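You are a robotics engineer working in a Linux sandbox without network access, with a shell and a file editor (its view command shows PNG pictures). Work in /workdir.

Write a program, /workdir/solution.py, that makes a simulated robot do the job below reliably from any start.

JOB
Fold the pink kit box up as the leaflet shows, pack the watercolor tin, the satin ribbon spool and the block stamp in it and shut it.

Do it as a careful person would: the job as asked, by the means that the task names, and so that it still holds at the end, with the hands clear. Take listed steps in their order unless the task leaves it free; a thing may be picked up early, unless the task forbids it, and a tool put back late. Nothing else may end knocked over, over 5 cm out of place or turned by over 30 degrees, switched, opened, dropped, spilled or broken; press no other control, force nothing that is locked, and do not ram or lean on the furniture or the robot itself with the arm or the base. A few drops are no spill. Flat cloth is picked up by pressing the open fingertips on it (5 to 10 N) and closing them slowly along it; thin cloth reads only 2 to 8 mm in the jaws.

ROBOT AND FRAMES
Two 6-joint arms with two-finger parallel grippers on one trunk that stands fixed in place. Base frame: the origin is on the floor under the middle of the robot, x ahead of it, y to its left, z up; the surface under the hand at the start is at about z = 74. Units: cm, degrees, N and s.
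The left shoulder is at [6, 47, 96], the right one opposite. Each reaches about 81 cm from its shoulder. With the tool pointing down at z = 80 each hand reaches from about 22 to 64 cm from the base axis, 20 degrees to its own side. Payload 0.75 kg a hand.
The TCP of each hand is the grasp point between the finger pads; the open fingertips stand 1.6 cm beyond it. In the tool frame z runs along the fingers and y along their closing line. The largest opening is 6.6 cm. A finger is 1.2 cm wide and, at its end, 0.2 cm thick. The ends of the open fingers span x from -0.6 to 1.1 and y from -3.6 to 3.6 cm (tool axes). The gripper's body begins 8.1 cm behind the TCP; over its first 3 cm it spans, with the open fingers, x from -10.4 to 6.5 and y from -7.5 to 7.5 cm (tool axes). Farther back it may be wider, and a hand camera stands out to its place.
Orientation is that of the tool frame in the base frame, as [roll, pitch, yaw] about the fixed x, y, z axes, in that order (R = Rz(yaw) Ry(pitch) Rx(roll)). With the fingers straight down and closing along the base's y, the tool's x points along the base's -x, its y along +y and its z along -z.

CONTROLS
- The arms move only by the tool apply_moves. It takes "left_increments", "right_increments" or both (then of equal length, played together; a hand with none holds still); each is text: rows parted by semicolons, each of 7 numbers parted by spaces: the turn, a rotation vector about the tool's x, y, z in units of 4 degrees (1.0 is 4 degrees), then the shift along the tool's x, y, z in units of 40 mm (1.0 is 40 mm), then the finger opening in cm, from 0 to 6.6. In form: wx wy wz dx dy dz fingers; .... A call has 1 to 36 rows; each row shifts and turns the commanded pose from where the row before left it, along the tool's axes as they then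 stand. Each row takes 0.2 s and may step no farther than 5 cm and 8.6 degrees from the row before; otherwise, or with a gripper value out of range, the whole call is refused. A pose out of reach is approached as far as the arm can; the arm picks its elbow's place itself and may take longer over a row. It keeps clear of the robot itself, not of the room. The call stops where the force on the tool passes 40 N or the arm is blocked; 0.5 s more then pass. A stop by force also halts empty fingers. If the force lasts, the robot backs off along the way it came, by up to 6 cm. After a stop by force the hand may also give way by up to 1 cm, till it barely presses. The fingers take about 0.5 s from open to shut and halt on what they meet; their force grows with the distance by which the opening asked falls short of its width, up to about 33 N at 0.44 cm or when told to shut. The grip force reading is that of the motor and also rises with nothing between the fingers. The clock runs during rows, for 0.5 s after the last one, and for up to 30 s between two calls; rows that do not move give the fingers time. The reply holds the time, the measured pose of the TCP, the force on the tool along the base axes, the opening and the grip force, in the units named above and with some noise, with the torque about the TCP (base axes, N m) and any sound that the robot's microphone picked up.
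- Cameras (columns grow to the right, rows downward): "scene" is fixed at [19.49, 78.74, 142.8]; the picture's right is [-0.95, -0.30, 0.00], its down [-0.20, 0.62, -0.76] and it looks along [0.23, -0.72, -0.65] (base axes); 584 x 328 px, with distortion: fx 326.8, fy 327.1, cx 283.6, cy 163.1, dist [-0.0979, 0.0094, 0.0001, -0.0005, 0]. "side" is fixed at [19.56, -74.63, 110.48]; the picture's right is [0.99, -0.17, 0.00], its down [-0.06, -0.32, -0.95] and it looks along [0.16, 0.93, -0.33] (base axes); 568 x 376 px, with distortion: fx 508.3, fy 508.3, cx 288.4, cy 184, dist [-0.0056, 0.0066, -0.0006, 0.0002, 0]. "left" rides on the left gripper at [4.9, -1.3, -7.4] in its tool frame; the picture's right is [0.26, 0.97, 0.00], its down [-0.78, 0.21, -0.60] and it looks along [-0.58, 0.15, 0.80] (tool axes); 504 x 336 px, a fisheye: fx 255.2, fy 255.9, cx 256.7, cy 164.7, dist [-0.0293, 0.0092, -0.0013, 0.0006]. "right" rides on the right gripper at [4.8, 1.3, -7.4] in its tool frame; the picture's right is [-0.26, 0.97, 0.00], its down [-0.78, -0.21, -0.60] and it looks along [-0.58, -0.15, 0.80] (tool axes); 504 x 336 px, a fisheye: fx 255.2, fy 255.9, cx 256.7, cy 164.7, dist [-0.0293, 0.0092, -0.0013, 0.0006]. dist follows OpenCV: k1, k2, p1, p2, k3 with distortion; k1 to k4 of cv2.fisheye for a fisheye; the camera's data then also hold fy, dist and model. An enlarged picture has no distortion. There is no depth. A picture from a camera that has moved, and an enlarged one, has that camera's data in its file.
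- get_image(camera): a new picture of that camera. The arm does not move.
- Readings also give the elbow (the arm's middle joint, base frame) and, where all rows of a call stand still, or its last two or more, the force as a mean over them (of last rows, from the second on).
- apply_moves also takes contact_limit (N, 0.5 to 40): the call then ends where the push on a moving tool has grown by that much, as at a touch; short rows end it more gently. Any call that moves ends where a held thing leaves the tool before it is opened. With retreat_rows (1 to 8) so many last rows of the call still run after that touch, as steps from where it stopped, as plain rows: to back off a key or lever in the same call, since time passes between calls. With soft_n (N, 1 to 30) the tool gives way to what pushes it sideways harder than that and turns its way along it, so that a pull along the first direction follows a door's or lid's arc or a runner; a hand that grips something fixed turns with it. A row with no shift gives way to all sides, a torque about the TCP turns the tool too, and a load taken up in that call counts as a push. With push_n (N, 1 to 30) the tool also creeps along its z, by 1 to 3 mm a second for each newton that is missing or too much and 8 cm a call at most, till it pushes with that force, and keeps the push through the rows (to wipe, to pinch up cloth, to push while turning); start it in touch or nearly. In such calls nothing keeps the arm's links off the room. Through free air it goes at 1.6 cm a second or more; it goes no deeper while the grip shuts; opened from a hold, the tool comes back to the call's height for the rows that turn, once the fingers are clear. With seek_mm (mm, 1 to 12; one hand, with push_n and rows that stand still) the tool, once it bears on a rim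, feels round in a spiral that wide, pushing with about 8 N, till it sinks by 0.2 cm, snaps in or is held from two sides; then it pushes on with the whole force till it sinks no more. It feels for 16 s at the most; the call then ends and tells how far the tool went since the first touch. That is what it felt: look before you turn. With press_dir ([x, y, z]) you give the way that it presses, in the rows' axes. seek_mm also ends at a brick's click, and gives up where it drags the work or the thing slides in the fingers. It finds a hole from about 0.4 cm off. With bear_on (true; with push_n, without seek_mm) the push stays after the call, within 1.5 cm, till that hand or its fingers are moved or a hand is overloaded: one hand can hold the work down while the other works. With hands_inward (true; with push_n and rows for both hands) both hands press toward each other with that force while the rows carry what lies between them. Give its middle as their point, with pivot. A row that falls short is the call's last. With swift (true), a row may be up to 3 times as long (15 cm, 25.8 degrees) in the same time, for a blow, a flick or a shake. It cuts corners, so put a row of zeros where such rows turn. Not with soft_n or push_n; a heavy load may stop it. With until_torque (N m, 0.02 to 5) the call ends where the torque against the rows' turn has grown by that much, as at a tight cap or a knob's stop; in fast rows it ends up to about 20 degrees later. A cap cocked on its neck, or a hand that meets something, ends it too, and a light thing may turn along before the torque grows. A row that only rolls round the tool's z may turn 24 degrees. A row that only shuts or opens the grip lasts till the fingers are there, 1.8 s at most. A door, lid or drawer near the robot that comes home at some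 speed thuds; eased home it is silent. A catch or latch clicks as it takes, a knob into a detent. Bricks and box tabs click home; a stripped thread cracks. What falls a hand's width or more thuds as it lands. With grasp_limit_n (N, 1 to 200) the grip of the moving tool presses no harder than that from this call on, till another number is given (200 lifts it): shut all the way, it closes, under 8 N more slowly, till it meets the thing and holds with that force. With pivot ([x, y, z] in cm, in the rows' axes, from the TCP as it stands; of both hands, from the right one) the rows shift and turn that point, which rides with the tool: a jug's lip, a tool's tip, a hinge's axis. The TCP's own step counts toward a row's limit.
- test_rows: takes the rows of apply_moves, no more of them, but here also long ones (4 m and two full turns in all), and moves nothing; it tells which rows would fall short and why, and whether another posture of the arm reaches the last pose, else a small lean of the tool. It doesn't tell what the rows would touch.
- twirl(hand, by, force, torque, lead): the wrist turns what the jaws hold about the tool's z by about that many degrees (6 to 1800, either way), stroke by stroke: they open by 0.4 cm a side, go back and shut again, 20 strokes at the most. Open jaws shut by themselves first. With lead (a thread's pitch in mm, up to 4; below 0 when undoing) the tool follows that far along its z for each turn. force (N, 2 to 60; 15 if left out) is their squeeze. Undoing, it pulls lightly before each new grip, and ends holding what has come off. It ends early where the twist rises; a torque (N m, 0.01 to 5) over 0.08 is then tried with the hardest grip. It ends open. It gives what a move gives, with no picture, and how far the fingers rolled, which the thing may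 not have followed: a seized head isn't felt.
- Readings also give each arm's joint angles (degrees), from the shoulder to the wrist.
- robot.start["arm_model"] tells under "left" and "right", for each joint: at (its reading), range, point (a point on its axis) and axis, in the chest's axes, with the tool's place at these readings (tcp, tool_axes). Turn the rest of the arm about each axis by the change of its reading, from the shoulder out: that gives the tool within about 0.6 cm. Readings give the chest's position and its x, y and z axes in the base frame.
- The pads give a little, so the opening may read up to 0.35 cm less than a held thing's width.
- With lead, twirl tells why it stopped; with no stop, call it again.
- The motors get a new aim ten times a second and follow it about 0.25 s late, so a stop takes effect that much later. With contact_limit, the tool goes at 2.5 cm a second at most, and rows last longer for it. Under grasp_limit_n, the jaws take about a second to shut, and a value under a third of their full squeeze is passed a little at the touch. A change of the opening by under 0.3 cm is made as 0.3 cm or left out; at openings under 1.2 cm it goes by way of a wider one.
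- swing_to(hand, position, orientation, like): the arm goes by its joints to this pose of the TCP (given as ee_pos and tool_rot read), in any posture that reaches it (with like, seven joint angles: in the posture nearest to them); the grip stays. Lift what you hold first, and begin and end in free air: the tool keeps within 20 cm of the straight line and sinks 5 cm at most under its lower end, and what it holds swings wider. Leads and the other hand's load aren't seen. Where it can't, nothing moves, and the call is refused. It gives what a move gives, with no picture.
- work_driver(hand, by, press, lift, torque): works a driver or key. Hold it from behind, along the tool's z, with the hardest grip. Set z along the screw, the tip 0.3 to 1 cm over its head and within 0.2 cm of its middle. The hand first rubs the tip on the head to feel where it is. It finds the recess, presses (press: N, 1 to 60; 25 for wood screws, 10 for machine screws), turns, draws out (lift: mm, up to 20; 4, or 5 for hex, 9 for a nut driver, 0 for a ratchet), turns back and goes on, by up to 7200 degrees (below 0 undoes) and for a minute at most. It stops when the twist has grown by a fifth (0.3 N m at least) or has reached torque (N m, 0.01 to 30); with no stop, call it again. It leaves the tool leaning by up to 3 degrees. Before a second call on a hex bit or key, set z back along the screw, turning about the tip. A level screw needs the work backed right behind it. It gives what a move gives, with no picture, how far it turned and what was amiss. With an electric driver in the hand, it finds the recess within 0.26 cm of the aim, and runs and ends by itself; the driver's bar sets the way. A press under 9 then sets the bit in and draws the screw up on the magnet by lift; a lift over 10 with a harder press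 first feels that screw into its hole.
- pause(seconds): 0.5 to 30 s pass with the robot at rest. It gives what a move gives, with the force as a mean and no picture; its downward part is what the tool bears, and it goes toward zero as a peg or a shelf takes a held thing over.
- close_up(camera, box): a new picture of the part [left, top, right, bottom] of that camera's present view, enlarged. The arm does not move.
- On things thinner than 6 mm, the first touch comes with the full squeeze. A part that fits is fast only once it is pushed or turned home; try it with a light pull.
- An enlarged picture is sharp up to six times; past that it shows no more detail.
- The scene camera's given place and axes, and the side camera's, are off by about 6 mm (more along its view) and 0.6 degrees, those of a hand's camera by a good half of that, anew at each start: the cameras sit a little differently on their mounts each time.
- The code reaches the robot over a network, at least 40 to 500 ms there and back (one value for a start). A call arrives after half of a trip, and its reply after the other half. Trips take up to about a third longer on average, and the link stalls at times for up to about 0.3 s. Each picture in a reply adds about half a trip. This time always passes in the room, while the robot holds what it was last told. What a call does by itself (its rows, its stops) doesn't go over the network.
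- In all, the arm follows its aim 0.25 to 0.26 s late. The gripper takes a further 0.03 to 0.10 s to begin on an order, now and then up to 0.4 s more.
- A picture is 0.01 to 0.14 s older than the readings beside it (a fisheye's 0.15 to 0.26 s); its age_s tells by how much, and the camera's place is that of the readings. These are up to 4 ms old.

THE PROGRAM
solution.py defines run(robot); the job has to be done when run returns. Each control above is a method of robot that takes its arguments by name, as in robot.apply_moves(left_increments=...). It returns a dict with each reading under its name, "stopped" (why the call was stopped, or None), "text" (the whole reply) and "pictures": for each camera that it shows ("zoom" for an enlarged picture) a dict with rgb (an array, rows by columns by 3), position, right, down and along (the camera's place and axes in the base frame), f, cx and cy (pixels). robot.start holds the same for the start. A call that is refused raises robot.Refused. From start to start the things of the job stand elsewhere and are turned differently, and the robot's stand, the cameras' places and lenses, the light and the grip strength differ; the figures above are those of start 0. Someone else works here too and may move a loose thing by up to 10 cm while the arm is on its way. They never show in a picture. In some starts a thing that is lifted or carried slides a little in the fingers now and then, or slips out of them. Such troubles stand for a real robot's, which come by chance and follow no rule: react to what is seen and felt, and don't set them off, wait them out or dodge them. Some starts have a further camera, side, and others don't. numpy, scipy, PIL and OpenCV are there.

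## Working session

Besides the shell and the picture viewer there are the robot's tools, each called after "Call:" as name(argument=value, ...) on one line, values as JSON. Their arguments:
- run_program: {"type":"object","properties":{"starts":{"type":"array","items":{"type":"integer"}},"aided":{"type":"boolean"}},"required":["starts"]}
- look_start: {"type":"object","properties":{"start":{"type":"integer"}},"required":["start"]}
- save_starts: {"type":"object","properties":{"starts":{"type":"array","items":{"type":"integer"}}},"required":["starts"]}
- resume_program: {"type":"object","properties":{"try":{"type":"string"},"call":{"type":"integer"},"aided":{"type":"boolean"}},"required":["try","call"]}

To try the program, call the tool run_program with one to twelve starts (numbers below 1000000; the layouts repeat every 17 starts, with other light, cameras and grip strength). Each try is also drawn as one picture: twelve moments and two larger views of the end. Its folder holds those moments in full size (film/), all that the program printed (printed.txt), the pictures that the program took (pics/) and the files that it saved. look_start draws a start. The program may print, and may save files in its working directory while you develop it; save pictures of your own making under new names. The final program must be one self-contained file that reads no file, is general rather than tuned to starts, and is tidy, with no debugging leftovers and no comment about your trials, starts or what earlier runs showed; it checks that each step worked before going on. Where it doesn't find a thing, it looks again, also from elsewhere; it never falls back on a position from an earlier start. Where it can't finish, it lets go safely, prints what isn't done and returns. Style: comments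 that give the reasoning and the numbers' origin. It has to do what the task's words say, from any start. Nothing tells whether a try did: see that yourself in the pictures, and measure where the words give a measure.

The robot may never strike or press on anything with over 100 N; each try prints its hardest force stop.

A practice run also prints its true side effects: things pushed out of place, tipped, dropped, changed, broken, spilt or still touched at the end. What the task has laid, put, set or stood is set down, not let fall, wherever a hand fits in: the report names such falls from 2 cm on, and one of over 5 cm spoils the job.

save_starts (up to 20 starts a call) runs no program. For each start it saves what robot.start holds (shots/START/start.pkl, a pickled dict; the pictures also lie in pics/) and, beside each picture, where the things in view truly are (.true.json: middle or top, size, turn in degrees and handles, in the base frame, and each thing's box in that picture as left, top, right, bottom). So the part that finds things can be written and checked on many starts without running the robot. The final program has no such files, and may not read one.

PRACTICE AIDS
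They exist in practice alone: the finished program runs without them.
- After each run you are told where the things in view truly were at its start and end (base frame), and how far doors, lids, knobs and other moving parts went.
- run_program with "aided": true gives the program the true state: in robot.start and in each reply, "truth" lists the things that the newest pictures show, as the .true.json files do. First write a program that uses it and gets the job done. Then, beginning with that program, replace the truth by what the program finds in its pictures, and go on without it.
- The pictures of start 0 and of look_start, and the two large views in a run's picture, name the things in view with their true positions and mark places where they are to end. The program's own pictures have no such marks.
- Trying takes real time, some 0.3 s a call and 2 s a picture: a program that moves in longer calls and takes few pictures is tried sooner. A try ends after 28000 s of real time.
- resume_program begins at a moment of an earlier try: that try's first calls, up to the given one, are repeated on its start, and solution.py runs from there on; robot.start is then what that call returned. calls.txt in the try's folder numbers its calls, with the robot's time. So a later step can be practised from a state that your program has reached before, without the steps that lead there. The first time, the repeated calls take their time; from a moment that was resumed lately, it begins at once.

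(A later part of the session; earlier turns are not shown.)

```bash
cd /workdir && cat src/h_job.py
```

```text
# ---------------------------------------------------------------- the job

# Where the box lies for each part of the work: the narrow strip that both hands reach.
FOR_FOLDING = flat_pose(40, 5, TABLE_Z + HALF, 0)
FOR_PACKING = flat_pose(39.5, -3.5, TABLE_Z + HALF, 0)


class Job(Packer):
    def angle(self, name):
        return self.track.angles[name]

    def look_round(self):
        """Finds the blank, learns from it how the hands and cameras truly sit, and finds the things."""
        for side, arm in self.arms.items():
            mount = seat_camera(arm, self.first[side])
            if mount is not None:
                arm.mount = mount
        found = self.find_box(list(self.first.values()))
        if found.share() < 0.5:
            self.rest(self.left, self.right)
            found = self.find_box([self.picture(name) for name in self.first])
        if found.share() < 0.5:
            raise Trouble("the box is not to be found")
        self.adopt(found)
        self.rest(self.left, self.right)
        self.see(self.left, self.right)
        for arm, v in ((self.left, 4), (self.right, -10)):
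            for height, swing in ((16, -50), (9, 0), (12, 50)):
                if self.look_at(arm, apply(self.track.box, (0, v, 0)), height, swing):
                    self.see(arm)
            self.rest(arm)
        self.survey(SIZE)

    def calibrate(self):
        """Looks at the blank from postures like those of the work: position, fingers, closing line."""
        left = (((-4, 16, 16), (0, 0, -1), (0, 1, 0)), ((2, 14, 10), (0.3, -0.3, -1), (-1, 0.5, 0)),
                ((-6, 22, 12), (-0.3, 0.1, -1), (0, 1, 0)), ((-2, 14, 10), (0.1, -0.4, -1), (1, 0.1, 0)))
        right = (((-6, -14, 16), (0, 0.2, -1), (0, 1, 0)), ((-4, -14, 10), (0, 0.3, -1), (1, 0.5, 0)),
                 ((0, -12, 12), (0.3, 0.5, -1), (0, 1, 0)), ((-2, -12, 10), (0.1, 0.4, -1), (-1, 0.1, 0)))
        for pair in zip(left, right):
            self.play(*[Path(arm).to(self.at(p, vec(*z), vec(*y))).wait(1)
                        for arm, (p, z, y) in zip((self.left, self.right), pair)])
            self.see(self.left, self.right)

    def lay_out(self, off=0.0, within=1.0):
        """Draws the blank to its place, or that much farther off. It takes two fingertips far apart to turn it."""
        place = shifted(FOR_FOLDING, off * X)
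        for _ in range(6):
            start, goal = self.track.box, place
            cm, deg = gap_between(start, place)
            v = -3 if self.angle("front") > 5 else -12 if self.angle("inner") > 5 else -17.5     # on what is still flat
            spots = {self.left: vec(0, 21, HALF), self.right: vec(0, v, HALF)}
            if any(self.pressing(arm, apply(start, spot), apply(goal, spot)) is None for arm, spot in spots.items()):
                spots, goal = {self.left: vec(0, 5, HALF)}, shifted(start, 0.6 * (goal - start)[:3, 3])
            self.clear_way([blend(start, goal, s) for s in np.linspace(0, 1, 7)] + [FOR_FOLDING])
            if cm < within and deg < 3.5 * within:
                return
            self.rest(*[arm for arm in self.arms.values() if arm not in spots or abs(arm.wish[1, 3]) < 15])
            self.slide(goal, spots)
            self.see(*spots)
        raise Trouble("the blank does not slide to its place")

    def bend(self, arm, name, least, move, *arguments):
        """Makes a move, and once more if need be, till its fold is seen to stay at the least angle."""
        for _ in range(2):
            before = self.angle(name)
            if before < least:
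                self.tries[name] += 1
                move(arm, name, *arguments)
                self.see(arm, **{name: (min(before, 0) - 7, least + 15)})
        if self.angle(name) < least:
            raise Trouble("the fold %s does not stay" % name)

    def make_ready(self):
        self.lay_out(-1)
        self.rest(self.left, self.right)
        self.calibrate()

    def break_creases(self):
        """The far side is at the end of the left hand's reach, and the near one close to the arms' platform."""
        def pinch(arm, name, off, *how):
            self.lay_out(off, within=1 if arm is self.left else 2.5)
            self.make_room(self.right if arm is self.left else self.left)
            self.pinch_up(arm, name, *how)
        self.bend(self.left, "sideR", 12, pinch, -1, 6, leaning(12, Y), X, 40)
        self.bend(self.left, "sideL", 12, pinch, 0.5, 4, leaning(8, Y), X, 40)
        self.bend(self.right, "inner", 12, pinch, 0.5, -1.8, leaning(18, -X), Y, 46)     # the rim takes 10 degrees

    def sides(self):
        self.lay_out()
        self.make_room(self.left)
        self.hold(self.right, (0, -5.5), 27)
        for name in ("sideR", "sideL"):
            self.bend(self.left, name, 84, self.fold_over, 4, leaning(22, Y), X, 157)
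        self.make_room(self.left)
        self.let_go(self.right)

    def make_room(self, arm):
        s = 1 if arm is self.left else -1
        self.play(Path(arm).over(self.at((-2, s * 18, 14), leaning(20, s * Y), self.closing(arm)), 14))

    def front_ears(self):
        self.lay_out()
        self.make_room(self.right)
        self.hold(self.left, (0, 5), 33)
        for name in ("frontearR", "frontearL"):
            self.bend(self.right, name, 80, self.fold_ear)

    def judge_roll(self):
        """The rolled wall is pink before pink, which leaves its three folds vague. But only a few
        states can come about: upright, sprung back after the whole roll or a part, or not rolled."""
        self.make_room(self.right)
        views, fits = self.see(self.right, front=(30, 90)), []
        for state in ((90, 72, 107), (51, 48, 66), (51, 38, 25), (43, 2, 18)):
            guess = self.track.copy()
            for name, angle in zip(("front", "rim", "inner"), state):
                guess.expect_fold(name, angle, 3)
            fits.append(guess.fitted(views))
        self.adopt(max(fits, key=Tracker.score))

    def front_wall(self):
        if not self.left.touching:
            self.lay_out(within=3)
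            self.make_room(self.right)
            self.hold(self.left, (0, 5), 33)
        for name in ("sideL", "sideR", "frontearL", "frontearR", "inner"):      # the wall will hide the ears
            del self.tries[name]
        self.bend(self.right, "front", 33, lambda arm, _: self.raise_front(arm))
        for _ in range(4):
            if self.tries["roll"]:
                self.judge_roll()
            if self.angle("front") < 80:
                self.heard = ""
                if self.angle("rim") < 20:
                    self.break_rim(self.right)
                self.roll_in(self.right)
            else:
                self.play(Path(self.right).over(self.astride(1.2, 7.5), 9, gap=3.4).to(self.astride(1.2, 1.2), 6), free=False)
            self.tries["roll"] += 1
            self.work_tabs(self.right)
            self.press_rim(self.right)
            if "click" in self.heard:
                break
        else:
            raise Trouble("the tabs do not click home")
        for name in HINGES:
            if name.startswith(("side", "front", "rim", "inner")):
                self.track.expect_fold(name, {"rim": 84, "inner": 95.5}.get(name, 90), LOCKED)
                del self.tries[name]
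        self.let_go(self.left)

    def take_box(self, goal):
        if not self.right.touching:
            self.rest(self.left)
            self.hold_front(self.right)
        for _ in range(3):
            cm, deg = gap_between(self.track.box, goal)
            if cm < 0.8 and deg < 3:
                break
            self.carry(self.right, goal)
            self.see(self.left)

    def back_ears(self):
        self.take_box(FOR_FOLDING)
        for name in ("backearR", "backearL"):
            self.bend(self.left, name, 78, self.fold_ear)

    def lift_lid(self):
        self.bend(self.left, "back", 24, lambda arm, _: self.raise_back(arm, self.right, 17.8 if self.angle("flap") < 15 else 11.5))

    def bend_lid_parts(self):
        self.take_box(FOR_FOLDING)
        self.lift_lid()
        for name in ("wingL", "wingR"):
            self.bend(self.left, name, 30, self.bend_wing)
        self.bend(self.left, "flap", 40, lambda arm, _: self.bend_flap(arm))

    def crease_wings(self):
        """A wing under 89 degrees would land on its side wall when the lid shuts, so both are measured
        from between them. The arm gives more when it pushes the near one than when it pulls the far one."""
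        folds = {"wingR": 159, "wingL": 163}
        self.take_box(FOR_FOLDING)
        self.play(Path(self.right).to(self.right.wish, push=-20 * Z, rows=3), free=False)
        for name, fold in folds.items():
            self.bend(self.left, name, 85, self.fold_over, 2.1, leaning(0, Y), X, fold)
        for name in folds:
            self.track.expect_fold(name, self.angle(name), 4)
        self.look_at(self.left, apply(self.track.box, (0, 21, 0)), 12, -55)
        self.see(self.left)
        self.note("measured", "wings", self.angle("wingR"), self.angle("wingL"))
        for name, fold in folds.items():
            if self.angle(name) < 90:
                self.fold_over(self.left, name, 2.1, leaning(0, Y), X, fold + 3)
                self.see(self.left)

    def crease_wings_anew(self):
        """The lid goes back onto the table for it."""
        self.withdraw()
        self.see(self.left, self.right, back=(22, 78), lid=(0, 42))
        self.lower_back(self.right)
        self.rest(self.right)
        self.see(self.left, self.right, back=(0, 42), lid=(0, 28))
        self.take_box(FOR_FOLDING)
        self.play(Path(self.left).over(self.at((0, 19, 6), -Z, X), 14, gap=0).by(-5.8 * Z, 4).wait(10).by(10 * Z))
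        self.track.expect_fold("lid", 0, 2)
        for name in ("wingL", "wingR"):
            self.track.expect_fold(name, 82, 3)
        self.crease_wings()

    def open_for_packing(self):
        if self.angle("back") < 24:
            self.take_box(FOR_FOLDING)
            self.lift_lid()
            self.play(Path(self.left).by(10 * Z))
        self.take_box(FOR_PACKING)
        self.play(Path(self.right).to(self.right.wish, rows=2).grip(3, 3).by(7 * Z))
        self.see(self.left, self.right)

    def fill(self):
        for name in PACKED:
            if name not in self.packed:
                self.pack(name)

    def shut(self):
        def ajar():
            return 180 - self.angle("back") - self.angle("lid")
        self.see(self.left, self.right)
        self.tries["lid"] += 1
        if ajar() < 15:
            self.press_lid(self.right)
        else:
            cm, deg = gap_between(self.track.box, FOR_PACKING)
            if cm > 2.5 or deg > 8 or self.angle("back") < 24:
                self.open_for_packing()
            if not self.shut_lid(self.left, self.right):
                self.crease_wings_anew()
                raise Trouble("a wing has landed on its side wall")
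        self.rest(self.left, self.right)
        for name in ("back", "lid", "flap", "wingL", "wingR"):
            self.track.expect_fold(name, 90, 2)
        self.see(self.left, self.right, lid=(30, 90))
        if ajar() > 3:
            raise Trouble("the lid does not stay shut")

    def steps(self):
        return [("find the box and the things", self.look_round), ("lay the blank out", self.make_ready),
                ("break the creases", self.break_creases),
                ("fold the sides up", self.sides), ("fold the front ears in", self.front_ears),
                ("roll the front wall in", self.front_wall), ("fold the back ears in", self.back_ears),
                ("bend the wings and the flap", self.bend_lid_parts), ("crease the wings", self.crease_wings),
                ("raise the back wall", self.open_for_packing), ("pack the things", self.fill),
                ("shut the lid", self.shut)]

    def attempt(self, step):
        """After a mishap the hands clear away, the box is measured anew, and the step goes on
        from what is seen to be done."""
        for tries in range(4):
            if (not tries or self.went_well(self.take_stock)) and self.went_well(step):
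                return True
            self.withdraw()
        return False

    def take_stock(self):
        """Any fold that has been begun, or that of a move cut short, may be other than expected."""
        if self.things:
            self.see(self.left, self.right, **{name: (-49, 105) for name in HINGES if name in self.tries})


def run(robot):
    job = Job(robot)
    steps = job.steps()
    while steps and job.attempt(steps[0][1]):
        steps.pop(0)
    print("Not done: " + "; ".join(what for what, _ in steps) if steps else "The box is packed and shut.")
```

```bash
cd /workdir && cat src/f_fold.py
```

```text
# ---------------------------------------------------------------- folding

REACH = {"side": 6.23, "wing": 5.43, "inner": 5.98}       # from hinge to free edge
FORK = 6.0
SHOULDER_WAY = {"left": Y, "right": -Y}


def kind(name):
    return name.rstrip("LR")


def set_after(fold):
    """The angle that a crease keeps after it has been held at this one for some seconds."""
    return 0.585 * fold


class Folder(Watcher):
    def __init__(self, robot):
        super().__init__(robot)
        self.tries = Counter()      # how often each fold has been tried

    def at(self, point, z, y, finger=0.0):
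        """hand(), with the point and the directions in the box frame."""
        return self.track.box @ hand(vec(*point), z, y, finger)

    def along(self, direction):
        return self.track.box[:3, :3] @ direction

    def hinge_of(self, name, shift):
        """A point on a hinge whose parent lies flat, and the way out from it (box frame)."""
        p = PANELS[name]
        return p.hinge + shift * np.abs(p.axis), np.cross(Z, p.axis)

    def come_to(self, *aims):
        """Hands come to their poses, (arm, pose, opening) each, and see that the box is still there."""
        before = self.track.box
        self.play(*[Path(arm).over(pose, 10, gap=gap).wait(1) for arm, pose, gap in aims])
        self.see(*[aim[0] for aim in aims])
        if gap_between(before, self.track.box)[0] > 1.5:
            raise Trouble("the box has been moved")

    def hold(self, arm, spot, lean, force=15.0):
        """Shut fingertips press the board on the table."""
        def pose(up=0.0):
            return self.at((*spot, HALF + up), leaning(lean, SHOULDER_WAY[arm.side]), -self.closing(arm))
        self.come_to((arm, pose(3), 0))
        self.play(Path(arm).to(pose(0.3), 4).wait(1))
        self.play(Path(arm).to(pose(), 1.5).to(pose(), push=-force * Z, rows=3).wait(1), free=False)

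    def closing(self, arm):
        """The closing line across the box that has the hand's camera look toward its middle."""
        return X if arm.side == "left" else -X

    def insist(self, arm, pose, way, tries=5):
        """The soft arm falls short against a load: aim on by as much as is missing along way."""
        for _ in range(tries):
            missing = np.dot(apply(pose, TIP) - apply(arm.true(), TIP), way)
            self.note("insist", None, missing)
            if missing < 0.1:
                break
            p = Path(arm)
            p.pose = shifted(p.pose, min(missing, 0.6) * way)
            self.play(p.wait(2), free=False)

    def let_go(self, arm, height=10.0):
        p = Path(arm).to(arm.wish, rows=2)
        self.play(p.by(max(TABLE_Z + height - apply(p.pose, TIP)[2], 0) * Z))

    def pressing(self, arm, start, end):
        """The easiest pose in which shut fingertips press at start and can go on to end; or None."""
        way, _ = arm.way_to(start)
        poses = [hand(start, leaning(lean, -way), np.cross(Z, way)) for lean in (10, 20, 30, 40, 45, 50)]
        costs = [arm.strain(T) + arm.strain(shifted(T, end - start)) for T in poses]
        return poses[np.argmin(costs)] if min(costs) < np.inf else None

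    def slide(self, goal, spots):
        """Fingertips press on the blank, each hand's at its spot, and draw it over the table to goal."""
        start = self.track.box
        poses = {arm: self.pressing(arm, apply(start, spot), apply(goal, spot)) for arm, spot in spots.items()}

        def pose(arm, s, up=0.0):
            return shifted(poses[arm], apply(blend(start, goal, s), spots[arm]) - apply(start, spots[arm]) + up * Z)
        self.come_to(*[(arm, pose(arm, 0, 3), 0) for arm in spots])
        self.play(*[Path(arm).to(pose(arm, 0, 0.3), 4).wait(1) for arm in spots])
        paths = [Path(arm).to(pose(arm, 0), 1.5).to(pose(arm, 0), push=-7 * Z, rows=3) for arm in spots]
        cm, deg = gap_between(start, goal)
        for s in np.linspace(0, 1, int(cm + 0.4 * deg) + 3):
            for p in paths:
                way = unit(pose(p.arm, s + 0.01)[:3, 3] - pose(p.arm, s)[:3, 3])
                p.to(pose(p.arm, s), 100, push=3 * way - 7 * Z)
        self.play(*[p.wait(2).to(p.pose, rows=2).by(10 * Z).grip(OPEN, 3) for p in paths])
        self.track.place_box(goal, 1, 3)

    def pinch_up(self, arm, name, shift, lean, y, roll):
        """Lifts a flat panel. The outer fingertip slides over the table till it pushes the free edge,
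        which leaves the inner one just behind the crease. That presses down, the fingers take the
        panel by its width, and the hand rolls about the crease. The grip is light, since a pad that is
        squeezed in by as much as the board is thick jumps over the edge; so the hand also draws
        inward, which keeps the outer pad on the edge."""
        hinge, out = self.hinge_of(name, shift)
        s, length, axis = np.sign(np.dot(y, out)), REACH[kind(name)], PANELS[name].axis
        span = min(length + 0.37, OPEN)
        outer, inner, inward = TIP + s * span / 2 * Y, TIP - s * span / 2 * Y, -self.along(out)

        def at_edge(clear, up=0.0, tilt=5.0):
            edge = hinge + (length + clear) * out + (up - HALF) * Z
            return self.track.box @ turn_about(edge, axis, -tilt) @ hand(edge, lean, y, s * span / 2)

        def tip():      # how far the outer one is from the edge, and above the table
            off = apply(arm.true(), outer) - apply(at_edge(0), outer)
            self.note("tip", None, -np.dot(off, inward), off[2])
            return -np.dot(off, inward), off[2]

        def rolled(angle, gap=span - 0.1):
            return turn_about(apply(flat, inner), self.along(axis), angle) @ flat @ frame(p=-s * (span - gap) / 2 * Y)
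        self.come_to((arm, at_edge(1.2, 2.5), span))
        for low in (0.05, 0.2, 0.35):
            # A joint that turns back shifts the tip by more than the board is thick, so the approach is shallow.
            self.play(Path(arm).to(at_edge(1.6, 0.8), 5).to(at_edge(1.1, 0.5), 2).wait(1))
            self.play(Path(arm).to(at_edge(0.6, 0.3), 2).wait(1))
            p = Path(arm).to(at_edge(0.3, 0.05 - low), 2)
            for clear in (-0.5, -0.9, -1.3, -1.7):      # a tip that rubs on the table stays behind
                self.play(p.to(at_edge(clear, -low), 2, push=(1 - clear) * inward - Z, at=outer).wait(1), free=False)
                p = Path(arm)
                if tip()[0] < -0.25:
                    break
            if tip()[1] < 0.2:
                break
            self.play(Path(arm).to(at_edge(clear, 1)))
            self.see(arm)
        # Both tips bear at 2.3 degrees: the board's thickness over the span. Near the shoulder the
        # joints' friction adds so much to the force that is read, that a harder press would be stopped.
        flat = at_edge(tip()[0] - 0.2, tilt=2.3)
        press = 2 * inward - np.interp(arm.way_to(flat[:3, 3])[1], (45, 58), (12, 16)) * Z
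        p = Path(arm).to(flat, push=2 * inward - 2 * Z, at=outer, rows=3).to(flat, push=press, at=inner, rows=4)
        self.play(p.wait(1), free=False)
        p = Path(arm).grip(length - 0.8).to(rolled(0), push=press + 1.5 * inward, at=inner, rows=3).wait(3)
        limit, first_step = ((9, 1), (7, 5), (7, 1), (5, 5))[self.tries[name] % 4]      # N, degrees a row
        for angle in np.r_[first_step:10:first_step, np.linspace(10, roll, int(roll / 5) - 1)]:
            p.to(rolled(angle), push=press + 1.5 * inward, at=inner)
        self.play(p.wait(12), free=False, grasp_limit_n=limit)
        self.note("pinch", name, arm.opening)
        p = Path(arm).grip(OPEN).to(rolled(roll, OPEN), rows=3).wait(1)
        self.play(p.by(3 * Z).to(shifted(rolled(0, OPEN), 7 * Z)), grasp_limit_n=200)
        self.track.expect_fold(name, 18, 3)

    def fold_over(self, arm, name, shift, lean, y, fold, hold=35):
        """The outer finger takes a raised panel by its edge and carries it round to the angle fold.

        A wing is so far from the holding hand that a level push would turn the box. There the pad
        is tilted over the edge and bears down on it, so that the lid's friction on the table holds.
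        Once the other wing stands, the hand comes upright sooner, or its rail would push that back.
        """
        hinge, out = self.hinge_of(name, shift)
        s, length, wing = np.sign(np.dot(y, out)), REACH[kind(name)], kind(name) == "wing"
        start, rest = self.track.angles[name], set_after(fold)
        rises = 100 if self.track.angles["wingL" if name == "wingR" else "wingR"] > 75 else 125

        def along_panel(angle):
            return rot(PANELS[name].axis, angle) @ out

        def pose(angle, tilted, clear=0.0):
            tilt, gap = (np.interp(angle, (60, 85, rises, 160), (25, 45, 45, 8)), 3) if tilted else (0, OPEN)
            bite = np.interp(angle, (60, 125, 160), (0.9, 1.1, 1.4)) if tilted else 1.4
            tip = length * along_panel(angle) + HALF * along_panel(angle - 90) - bite * along_panel(max(angle, 90 + tilt))
            tip[2] = max(tip[2], -0.05)
            pose = self.at(hinge + tip + clear * out, rot(PANELS[name].axis, tilt) @ lean, y, s * gap / 2)
            return dict(pose=pose, gap=gap, at=TIP + s * gap / 2 * Y)
        first = pose(start, wing, 0.9)
        p = Path(arm).over(first["pose"], 9, gap=first["gap"])
        for angle in np.linspace(start, fold, int((fold - start) / 7) + 2):
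            push = -4 * out if angle < 55 and not wing else np.interp(angle, (120, 155), (1.5, 5)) * along_panel(angle + 90)
            push -= np.interp(angle, (65, 85, 125, 150), (0, 6, 5, 0)) * wing * along_panel(angle)
            p.to(**pose(angle, wing), speed=5, push=self.along(push))
        self.play(p, free=False)
        self.insist(arm, p.pose, self.along(along_panel(fold + 90)))
        self.play(Path(arm).wait(hold), free=False)
        self.note("over", name)
        p = Path(arm).to(**pose(fold, False), rows=4 * wing)
        for angle in np.linspace(fold, rest - 14, 8):
            p.to(**pose(angle, False), speed=8)
        self.play(p.by(4 * Z))
        self.track.expect_fold(name, rest, 4)
        if not wing:        # its ears have met the flat walls on the way, which bent them back
            for end in ("front", "back"):
                self.track.expect_fold(end + "ear" + name[-1], -42, 5)

    def fold_ear(self, arm, name, fold=153.0):
        """The outer finger sweeps the ear round, low and with its upright pad, so that the side wall
        does not tip in. Then it goes outside that wall and backs it while the inner one creases the ear."""
        s, e = (1 if name.endswith("R") else -1), (1 if name.startswith("back") else -1)
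        y, lean, height, radius = self.closing(arm), leaning(42 if e > 0 else 33, e * Y), 1.6, 4.3
        tilt = np.tan(np.radians(90 - self.track.angles["side" + name[-1]]))

        def pose(angle, gap, finger, out=0.0):
            c, n = cis(angle)
            out += SIDE_U - radius * n + HALF * c - 0.2 * (finger * c < 0) * finger
            return self.at((s * out, e * (EAR_V + radius * c + HALF * n + 0.42), height), lean, y, finger * s * y[0] * gap / 2)

        def backed(angle, slack=0.0):
            gap = 2 * HALF + radius * cis(angle)[1] + slack
            return dict(pose=pose(angle, gap, -1), gap=gap)
        start = min(self.track.angles[name], 0) - 12
        wide = 6 * max(tilt, 0) - 2.2 * cis(start)[1]       # the leaning finger must pass the ear's end too
        p = Path(arm).over(pose(start, 3 + wide, 1, wide), 9, gap=3 + wide)
        for angle in np.linspace(start, 98, 14):
            p.to(pose(angle, 3, 1), 5, push=self.along(vec(-s * cis(angle)[0], -e * cis(angle)[1], 0)), gap=3)
        p.to(pose(98, 0.6, 1), gap=0.6, rows=3).wait(2).to(pose(84, 0.6, -1), 3).to(**backed(84, 1.0), rows=6).wait(1)
        arc = [(95, 0.4), (105, 0.1), (115, 0), (125, 0), (135, 0), (145, 0), (fold, 0)]
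        for angle, slack in arc:
            p.to(**backed(angle, slack), speed=4, rows=2)
        self.play(p.wait(20), free=False)
        self.note("ear", name, arm.opening)
        p = Path(arm)       # a side wall that is pushed out stays out, so the hand keeps leaning on it
        for angle, slack in [(a, 0) for a, _ in arc[-2::-1]] + [(85, 0), (72, 1.2)]:
            p.to(**backed(angle, slack), speed=8, push=self.along(-0.7 * s * X * (angle > 90)))
        self.play(p.by(6.5 * Z))
        self.track.expect_fold(name, set_after(fold), 4)

    def raise_front(self, arm, top=72.0):
        """The lower finger hooks under the inner wall's edge and stands the whole front up."""
        lean, bent = leaning(35, -Y), self.track.angles["inner"]

        def pose(front):
            frames = panel_frames(dict(self.track.angles, front=front, rim=0.3 * front, inner=bent + 0.3 * front))
            tip = apply(frames["inner"], (0, -19.0, -HALF))
            edge = apply(frames["inner"], (0, -20.6, -HALF))
            tip[2] = max(min(tip[2], edge[2] - 2.2), -0.05) if front < 35 else tip[2]
            tip[1] = min(tip[1], edge[1] + 0.7 * (edge[2] - tip[2])) if front < 35 else tip[1]
            return self.at(tip, lean, Y, -OPEN / 2)
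        p = Path(arm).over(shifted(pose(0), self.along(-2.5 * Y)), 9, gap=OPEN)
        self.play(p.through([pose(f) for f in np.linspace(0, top, 15)], 7).wait(20), free=False)
        self.note("raised", "front")
        self.play(Path(arm).through([pose(f) for f in np.linspace(top, 36, 6)], 8).by(self.along(-5.5 * lean)))
        for name, angle, sd in (("front", 42, 4), ("rim", 2, 1), ("inner", bent + 2, 2)):
            self.track.expect_fold(name, angle, sd)

    def on(self, name, point, z, x, finger=0.0, **angles):
        """tool() in the frame of a panel, at these fold angles."""
        return self.track.box @ panel_frames(dict(self.track.angles, **angles))[name] @ tool(vec(*point), z, np.cross(z, x), finger)

    def on_inner(self, front, rim, inner, r, clear=0.05):
        """The point of the inner wall's outer face that is r from its crease, at these fold angles."""
        T = panel_frames(dict(self.track.angles, front=front, rim=rim, inner=inner))["inner"]
        return apply(T, (0, -WALL_V - HEIGHT - ROLL - r, -HALF - clear))

    def break_rim(self, arm):
        """The shut fingertips stand the front up and fold the narrow rim over the ears.

        The inner wall's crease is broken already, and the softer for it: under a point it would take
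        the whole fold. So the fingers' straight end edge lies across it and holds it at its own angle.
        """
        def pose(front, rim, inner, lean, clear=0.0):
            end = self.on_inner(front, rim, max(inner, a["inner"]), 0.7, clear)
            return self.track.box @ tool(end - 0.48 * vec(0, *cis(lean)), leaning(lean, -Y), self.closing(arm))
        a = self.track.angles
        first = pose(a["front"], 2, 0, 58, 0.8)
        self.play(Path(arm).by(self.along(-2 * Y)).to(shifted(first, self.along(-3 * Y)), gap=0).to(first, 4).wait(1))
        self.settle(arm)
        p = Path(arm)
        for front in np.linspace(a["front"], 90, 6):
            p.to(pose(front, 3, 0, 58), 4, push=self.along(1.5 * Y))
        for rim, inner, lean, forward, down in ((10, 30, 50, 5, 3), (15, 40, 35, 8, 7), (30, 38, 22, 7, 9),
                                                (50, 30, 10, 4, 11), (70, 20, 0, 2, 12)):
            p.to(pose(90, rim, inner, lean), 2, push=self.along(vec(0, forward, -down)), rows=3).wait(1)
        self.play(p, free=False)
        self.note("punched", "tabs")
        self.insist(arm, p.pose, -Z, tries=2)
        self.play(Path(arm).wait(10), free=False)
        self.note("punched", "tabs")
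        p = Path(arm).to(pose(90, 40, 20, 30), rows=5).through([pose(f, 35, 20, 50) for f in np.linspace(90, 45, 5)], 6)
        self.play(p.to(pose(45, 35, 20, 52, 1.5)))
        for name, angle in (("front", 51), ("rim", 36), ("inner", max(a["inner"], 24))):
            self.track.expect_fold(name, angle, 4)

    def roll_in(self, arm):
        """The far fingertip stands the front up again and rolls the inner wall down over the ears.

        Of two creases in a row, the one that bears more moment takes the whole fold. So the finger
        first pushes just past the rim, which folds that, and only then farther out on the inner wall.
        """
        def pose(front, rim, inner, r, lean, gap=3, clear=0.05):
            return self.at(self.on_inner(front, max(rim, a["rim"]), max(inner, a["inner"]), r, clear), leaning(lean, -Y), Y, gap / 2)
        a = self.track.angles
        first = pose(a["front"], 0, 0, 1.0, 52, clear=1.2)
        p = Path(arm).by(self.along(-2 * Y)).grip(3).to(shifted(first, self.along(-3 * Y))).to(first, 4)
        for front in np.linspace(a["front"], 90, 6):
            p.to(pose(front, 0, a["inner"] + 4, 1.0, 52), 4, push=self.along(1.5 * Y))
        # Lean and opening keep the near fingertip 2 to 4 mm off the front wall, where it would stick.
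        for rim, inner, r, lean, gap, forward, down in (
                (55, 32, 1.0, 47, 3, 2, 6), (70, 32, 0.9, 42, 2.6, 0, 8), (85, 33, 0.9, 41, 2.6, -1, 7),
                (92, 35, 1.2, 35, 2.6, -2, 6.5), (92, 40, 2.2, 18, 3.1, -2, 4.5), (90, 50, 3.2, 8, 3.3, -1, 2),
                (90, 58, 4.5, 0, 3.5, -1, 1)):
            p.to(pose(90, rim, inner, r, lean, gap), 2, push=self.along(vec(0, forward, -down)), gap=gap, rows=3).wait(1)
        self.play(p.to(self.astride(2.9, 1.2), 2, gap=2.9, rows=3), free=False)
        self.note("rolled", "tabs")

    def astride(self, gap, height):
        """The upright hand over the front wall, with the near fingertip on its outer face."""
        return self.at((0, -WALL_V - HALF - 0.05, height), -Z, Y, -gap / 2)

    def work_tabs(self, arm):
        """The tabs meet the floor 2 cm short of their slots and must ride up to get on, so the fingers
        rise as they shut. The slots leave only 1.4 mm of play: the fingers draw the wall down both
        while they squeeze and while they ease."""
        squeezes = [0.8, 0.9]
        for _ in range(5):
            self.play(Path(arm).to(self.astride(1.0, 1.9), 2, gap=squeezes[0], rows=8).wait(2), free=False)
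            self.note("squeezed", "tabs")
            p = Path(arm)
            if arm.opening < 1.0:       # the wall has come upright
                squeezes.pop(0)
                p.to(self.astride(1.0, 1.5), 2, push=-12 * Z, rows=4).wait(2).grip(1.2, 3)
            self.play(p.to(p.pose, gap=2.0, rows=2).to(self.astride(1.6, 0.9), 3, rows=2), free=False)
            self.note("eased", "tabs")
            if not squeezes or "click" in self.heard:
                return

    def press_rim(self, arm):
        pose = self.at((0, -7.0, HEIGHT + 0.25), leaning(15, -Y), Y)
        p = Path(arm).to(self.astride(1.2, 1.2), 3, gap=2.6, rows=2).by(7 * Z)
        self.play(p.to(shifted(pose, 1.5 * Z), gap=0, rows=4).to(shifted(pose, 0.4 * Z), 3).wait(2))
        self.settle(arm)
        self.play(Path(arm).to(shifted(pose, -0.2 * Z), 2, push=-14 * Z, rows=6).wait(3).to(pose, rows=2).by(2 * Z))
        self.note("pressed", "tabs")

    def hold_front(self, arm):
        """The hand takes the double wall and bears down on it."""
        self.come_to((arm, self.at((0, -7.3, 8.5), -Z, Y), 3))
        pose = self.at((0, -7.3, 3.0), -Z, Y)
        self.play(Path(arm).to(shifted(pose, 4.5 * Z), 5).to(pose, 5).wait(1))
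        self.settle(arm)
        self.play(Path(arm).grip(0.5, 4).to(pose, push=-8 * Z, rows=3).wait(1), free=False)

    def carry(self, holder, goal):
        """The holding hand slides the box over the table."""
        move = goal @ inv(self.track.box)
        p = Path(holder).to(holder.wish, rows=2).to(move @ holder.wish, 6, 15).wait(2)
        self.play(p.to(p.pose, push=-8 * Z, rows=3).wait(1), free=False)
        self.track.place_box(goal, 1, 3)

    def on_lid(self, back, lid, r, lean, clear=0.0):
        """The shut fingertips on the lid's outer face, r from its hinge."""
        F = panel_frames(dict(self.track.angles, back=back, lid=lid))["lid"]
        T = tool(apply(F, (0, WALL_V + HEIGHT + r, -HALF - clear)), leaning(lean, Y), X)
        return self.track.box @ shifted(T, -0.48 * abs(T[:3, 0] @ F[:3, 2]) * F[:3, 2])

    def raise_back(self, arm, holder, r, top=86.0):
        """The holding hand tips the box onto its front edge, which lifts the lid off the table;
        the other one goes under its far end, r from the hinge, and stands back wall and lid up."""
        def pose(back, out=0.0):
            return self.on_lid(back, 0.1 * back, r + out, np.interp(back, (10, 50), (50, 62)))
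        level = holder.wish
        edge = apply(self.track.box, (0, -WALL_V - HALF, -HALF))
        self.play(Path(arm).over(pose(7, 8), 12, gap=0))
        self.play(Path(holder).to(turn_about(edge, self.along(X), 12) @ level, rows=6), free=False)
        self.play(Path(arm).to(pose(7), 8).to(pose(14), 8), free=False)
        self.note("hooked", "back")
        self.play(Path(holder).to(level, rows=6).to(level, push=-8 * Z, rows=2), free=False)
        self.play(Path(arm).through([pose(f) for f in np.linspace(14, top, 16)], 10).wait(35), free=False)
        self.note("raised", "back")
        self.play(Path(arm).through([pose(f) for f in np.linspace(top, 25, 10)], 10).to(pose(25, 6)))
        self.track.expect_fold("back", 36, 5)

    def fork(self, back, lid, r, clear=0.0, behind=0.0):
        """The upper fingertip on the lid, r from its hinge, and the lower one behind the back wall."""
        F = panel_frames(dict(self.track.angles, back=back, lid=lid))["lid"]
        tip = apply(F, (0, WALL_V + HEIGHT + r, -HALF - clear))
        lean = min(np.degrees(np.arccos(np.clip((WALL_V + HALF + behind - tip[1]) / FORK, 0, 1))), 62)
        return self.at(tip, leaning(lean, Y), Y, -FORK / 2)

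    def shut_lid(self, arm, helper):
        """One hand brings the lid over and backs the box; the other steadies it by the rim and then
        tucks the flap in, whose edge swings 1 cm wide of the front wall unless bent past 101 degrees.
        Tells whether the wings have gone in: one that lands on its wall stops the lid 2 cm short."""
        def front(v, height):
            return self.at((0, v, height), leaning(57, -Y), Y)

        def on_flap(lid, flap, r, clear=0.0):
            F = panel_frames(dict(self.track.angles, back=90, lid=lid, flap=flap))["flap"]
            return front(*apply(F, (0, WALL_V + HEIGHT + LID_LEN + r, -HALF - clear))[1:])

        def closing(lid, behind=0.0):
            return self.fork(90, lid, np.interp(lid, (58, 90), (5.3, 5.7)), -0.15, behind)
        back, bent = self.track.angles["back"], self.track.angles["flap"]
        rim = front(-7.1, HEIGHT + 0.3)
        self.play(Path(arm).over(self.fork(back - 8, 0, 21), 21, gap=FORK).to(self.fork(back - 8, 0, 12.8), 8),
                  Path(helper).over(shifted(rim, Z), 10, gap=0).wait(1))
        self.play(Path(helper).to(rim, 2).to(rim, push=-7 * Z, rows=3), free=False)
        p = Path(arm).through([self.fork(a, 0, np.interp(a, (62, 90), (12.8, 5.3))) for a in np.linspace(back, 90, 14)], 8)
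        self.play(p.through([closing(a, 0.3) for a in np.linspace(0, 60, 13)], 4).wait(15), free=False)
        self.note("lid", "lid", np.linalg.norm(apply(arm.true(), TIP - FORK / 2 * Y) - apply(arm.wish, TIP - FORK / 2 * Y)))
        if np.linalg.norm(apply(arm.true(), TIP - FORK / 2 * Y) - apply(arm.wish, TIP - FORK / 2 * Y)) > 1.4:
            return False
        p = Path(helper).to(rim, rows=2).to(front(-12.5, 8)).to(front(-12.5, 16)).to(on_flap(56, bent, 3.6, 1.5))
        self.play(p, Path(arm).wait(6).to(closing(60), rows=3), free=False)
        self.note("ready", "lid")
        self.play(Path(helper).through([on_flap(59, a, 3.6) for a in np.linspace(bent, 112, 9)], 4), free=False)
        self.note("tuck", "lid")
        p, q = Path(arm), Path(helper)
        for a in np.linspace(60, 78, 10):
            p.to(closing(a), 100, 100, rows=2)
            q.to(on_flap(a - 1, 112, np.interp(a, (71, 78), (3.6, 2.1))), 100, 100, rows=2)
        self.play(p, q, free=False)
        self.note("tuck", "lid")
        self.play(Path(helper).to(front(-11, 10), 6).to(front(-18, 16)))
        self.note("tuck", "lid")
        self.play(Path(arm).through([closing(a) for a in np.linspace(78, 90, 6)], 3).wait(5), free=False)
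        self.note("home", "lid")
        self.press_lid(helper)
        self.play(Path(arm).by(self.along(vec(0, 0.5, 1)), 1).by(8 * Z))
        return True

    def lower_back(self, arm):
        """Shut fingertips push the back wall down onto the table, where it stays."""
        def pose(back, clear=0.0):
            F = panel_frames(dict(self.track.angles, back=back))["back"]
            return self.at(apply(F, (0, WALL_V + 4.5, HALF + clear)), leaning(28, -Y), self.closing(arm))
        back = self.track.angles["back"]
        p = Path(arm).over(shifted(pose(back, 2), self.along(-4 * Y)), 13, gap=0).through([pose(back, 2)])
        self.play(p.through([pose(a) for a in np.linspace(back, 0, 8)]).wait(10).by(9 * Z))
        self.track.expect_fold("back", 2, 2)

    def press_lid(self, arm):
        """Shut fingertips push the lid down just behind its flap till it is flush; friction holds it."""
        pose = self.at((0, -5.3, HEIGHT + HALF + 0.1), leaning(30, -Y), Y)
        self.play(Path(arm).over(shifted(pose, 3.5 * Z), 13, gap=0).wait(1))
        self.settle(arm)
        self.play(Path(arm).to(shifted(pose, Z), 2).to(pose, 1).wait(2), free=False)
        self.insist(arm, pose, -Z)
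        self.play(Path(arm).wait(35), free=False)
        self.note("pressed", "lid", apply(arm.true(), TIP) - apply(pose, TIP))
        self.play(Path(arm).by(2 * Z, 2).by(6 * Z))

    def bend_wing(self, arm, name, fold=112.0):
        """The fingers take a wing by its faces from the lid's far end and turn it about its crease."""
        s, (c, n) = (1 if name.endswith("R") else -1), cis(15)
        z = -vec(s * n, c, 0)

        def pose(angle, out=0.0):
            return self.on(name, vec(s * 11.8, 24.0, 0) - out * z, z, vec(s * c, -n, 0), **{name: angle})
        start, rest = self.track.angles[name] + 14, 0.53 * fold      # a flat grip is at the wrist's end
        up = 9 * self.on("lid", (0, 0, 0), Z, X)[:3, 2]
        p = Path(arm).by(up).to(shifted(pose(start, 5), up), gap=5).to(pose(start, 5)).to(pose(start), 6).wait(1)
        self.play(p.grip(0, 5).through([pose(a) for a in np.linspace(start, fold, 12)], 8).wait(10), free=False)
        self.note("bent", name, arm.opening)
        self.play(Path(arm).through([pose(a) for a in np.linspace(fold, rest, 6)], 8).grip(3, 3).to(pose(rest, 5), 8))
        self.track.expect_fold(name, rest, 5)

    def bend_flap(self, arm, fold=100.0):
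        """The fingers shut on the flap and turn it about its crease while the lid goes down onto
        the table, which is to back it for the wings' hard creasing."""
        def pose(back, angle, out=0.0):
            return self.on("flap", (0, 31.6 + out, 0), -Y, -X, back=back, lid=0, flap=angle)
        back = self.track.angles["back"]
        p = Path(arm)
        p.to(p.pose @ frame(p=-5 * Z)).to(pose(back, 0, 5), gap=OPEN).to(pose(back, 0), 6).wait(1).grip(0, 6)
        self.play(p.through([pose(max(back * (1 - a / 78), 0.3), a) for a in np.linspace(0, fold, 16)], 8).wait(30), free=False)
        self.note("bent", "flap", arm.opening)
        rest = set_after(fold)
        p = Path(arm).through([pose(0.3, a) for a in np.linspace(fold, rest, 6)], 8)
        self.play(p.grip(3, 3).to(pose(0.3, rest, out=7), 8))
        for name, angle in (("back", 2), ("lid", 0), ("flap", rest)):
            self.track.expect_fold(name, angle, 5)

    def note(self, *words):
        pass
```

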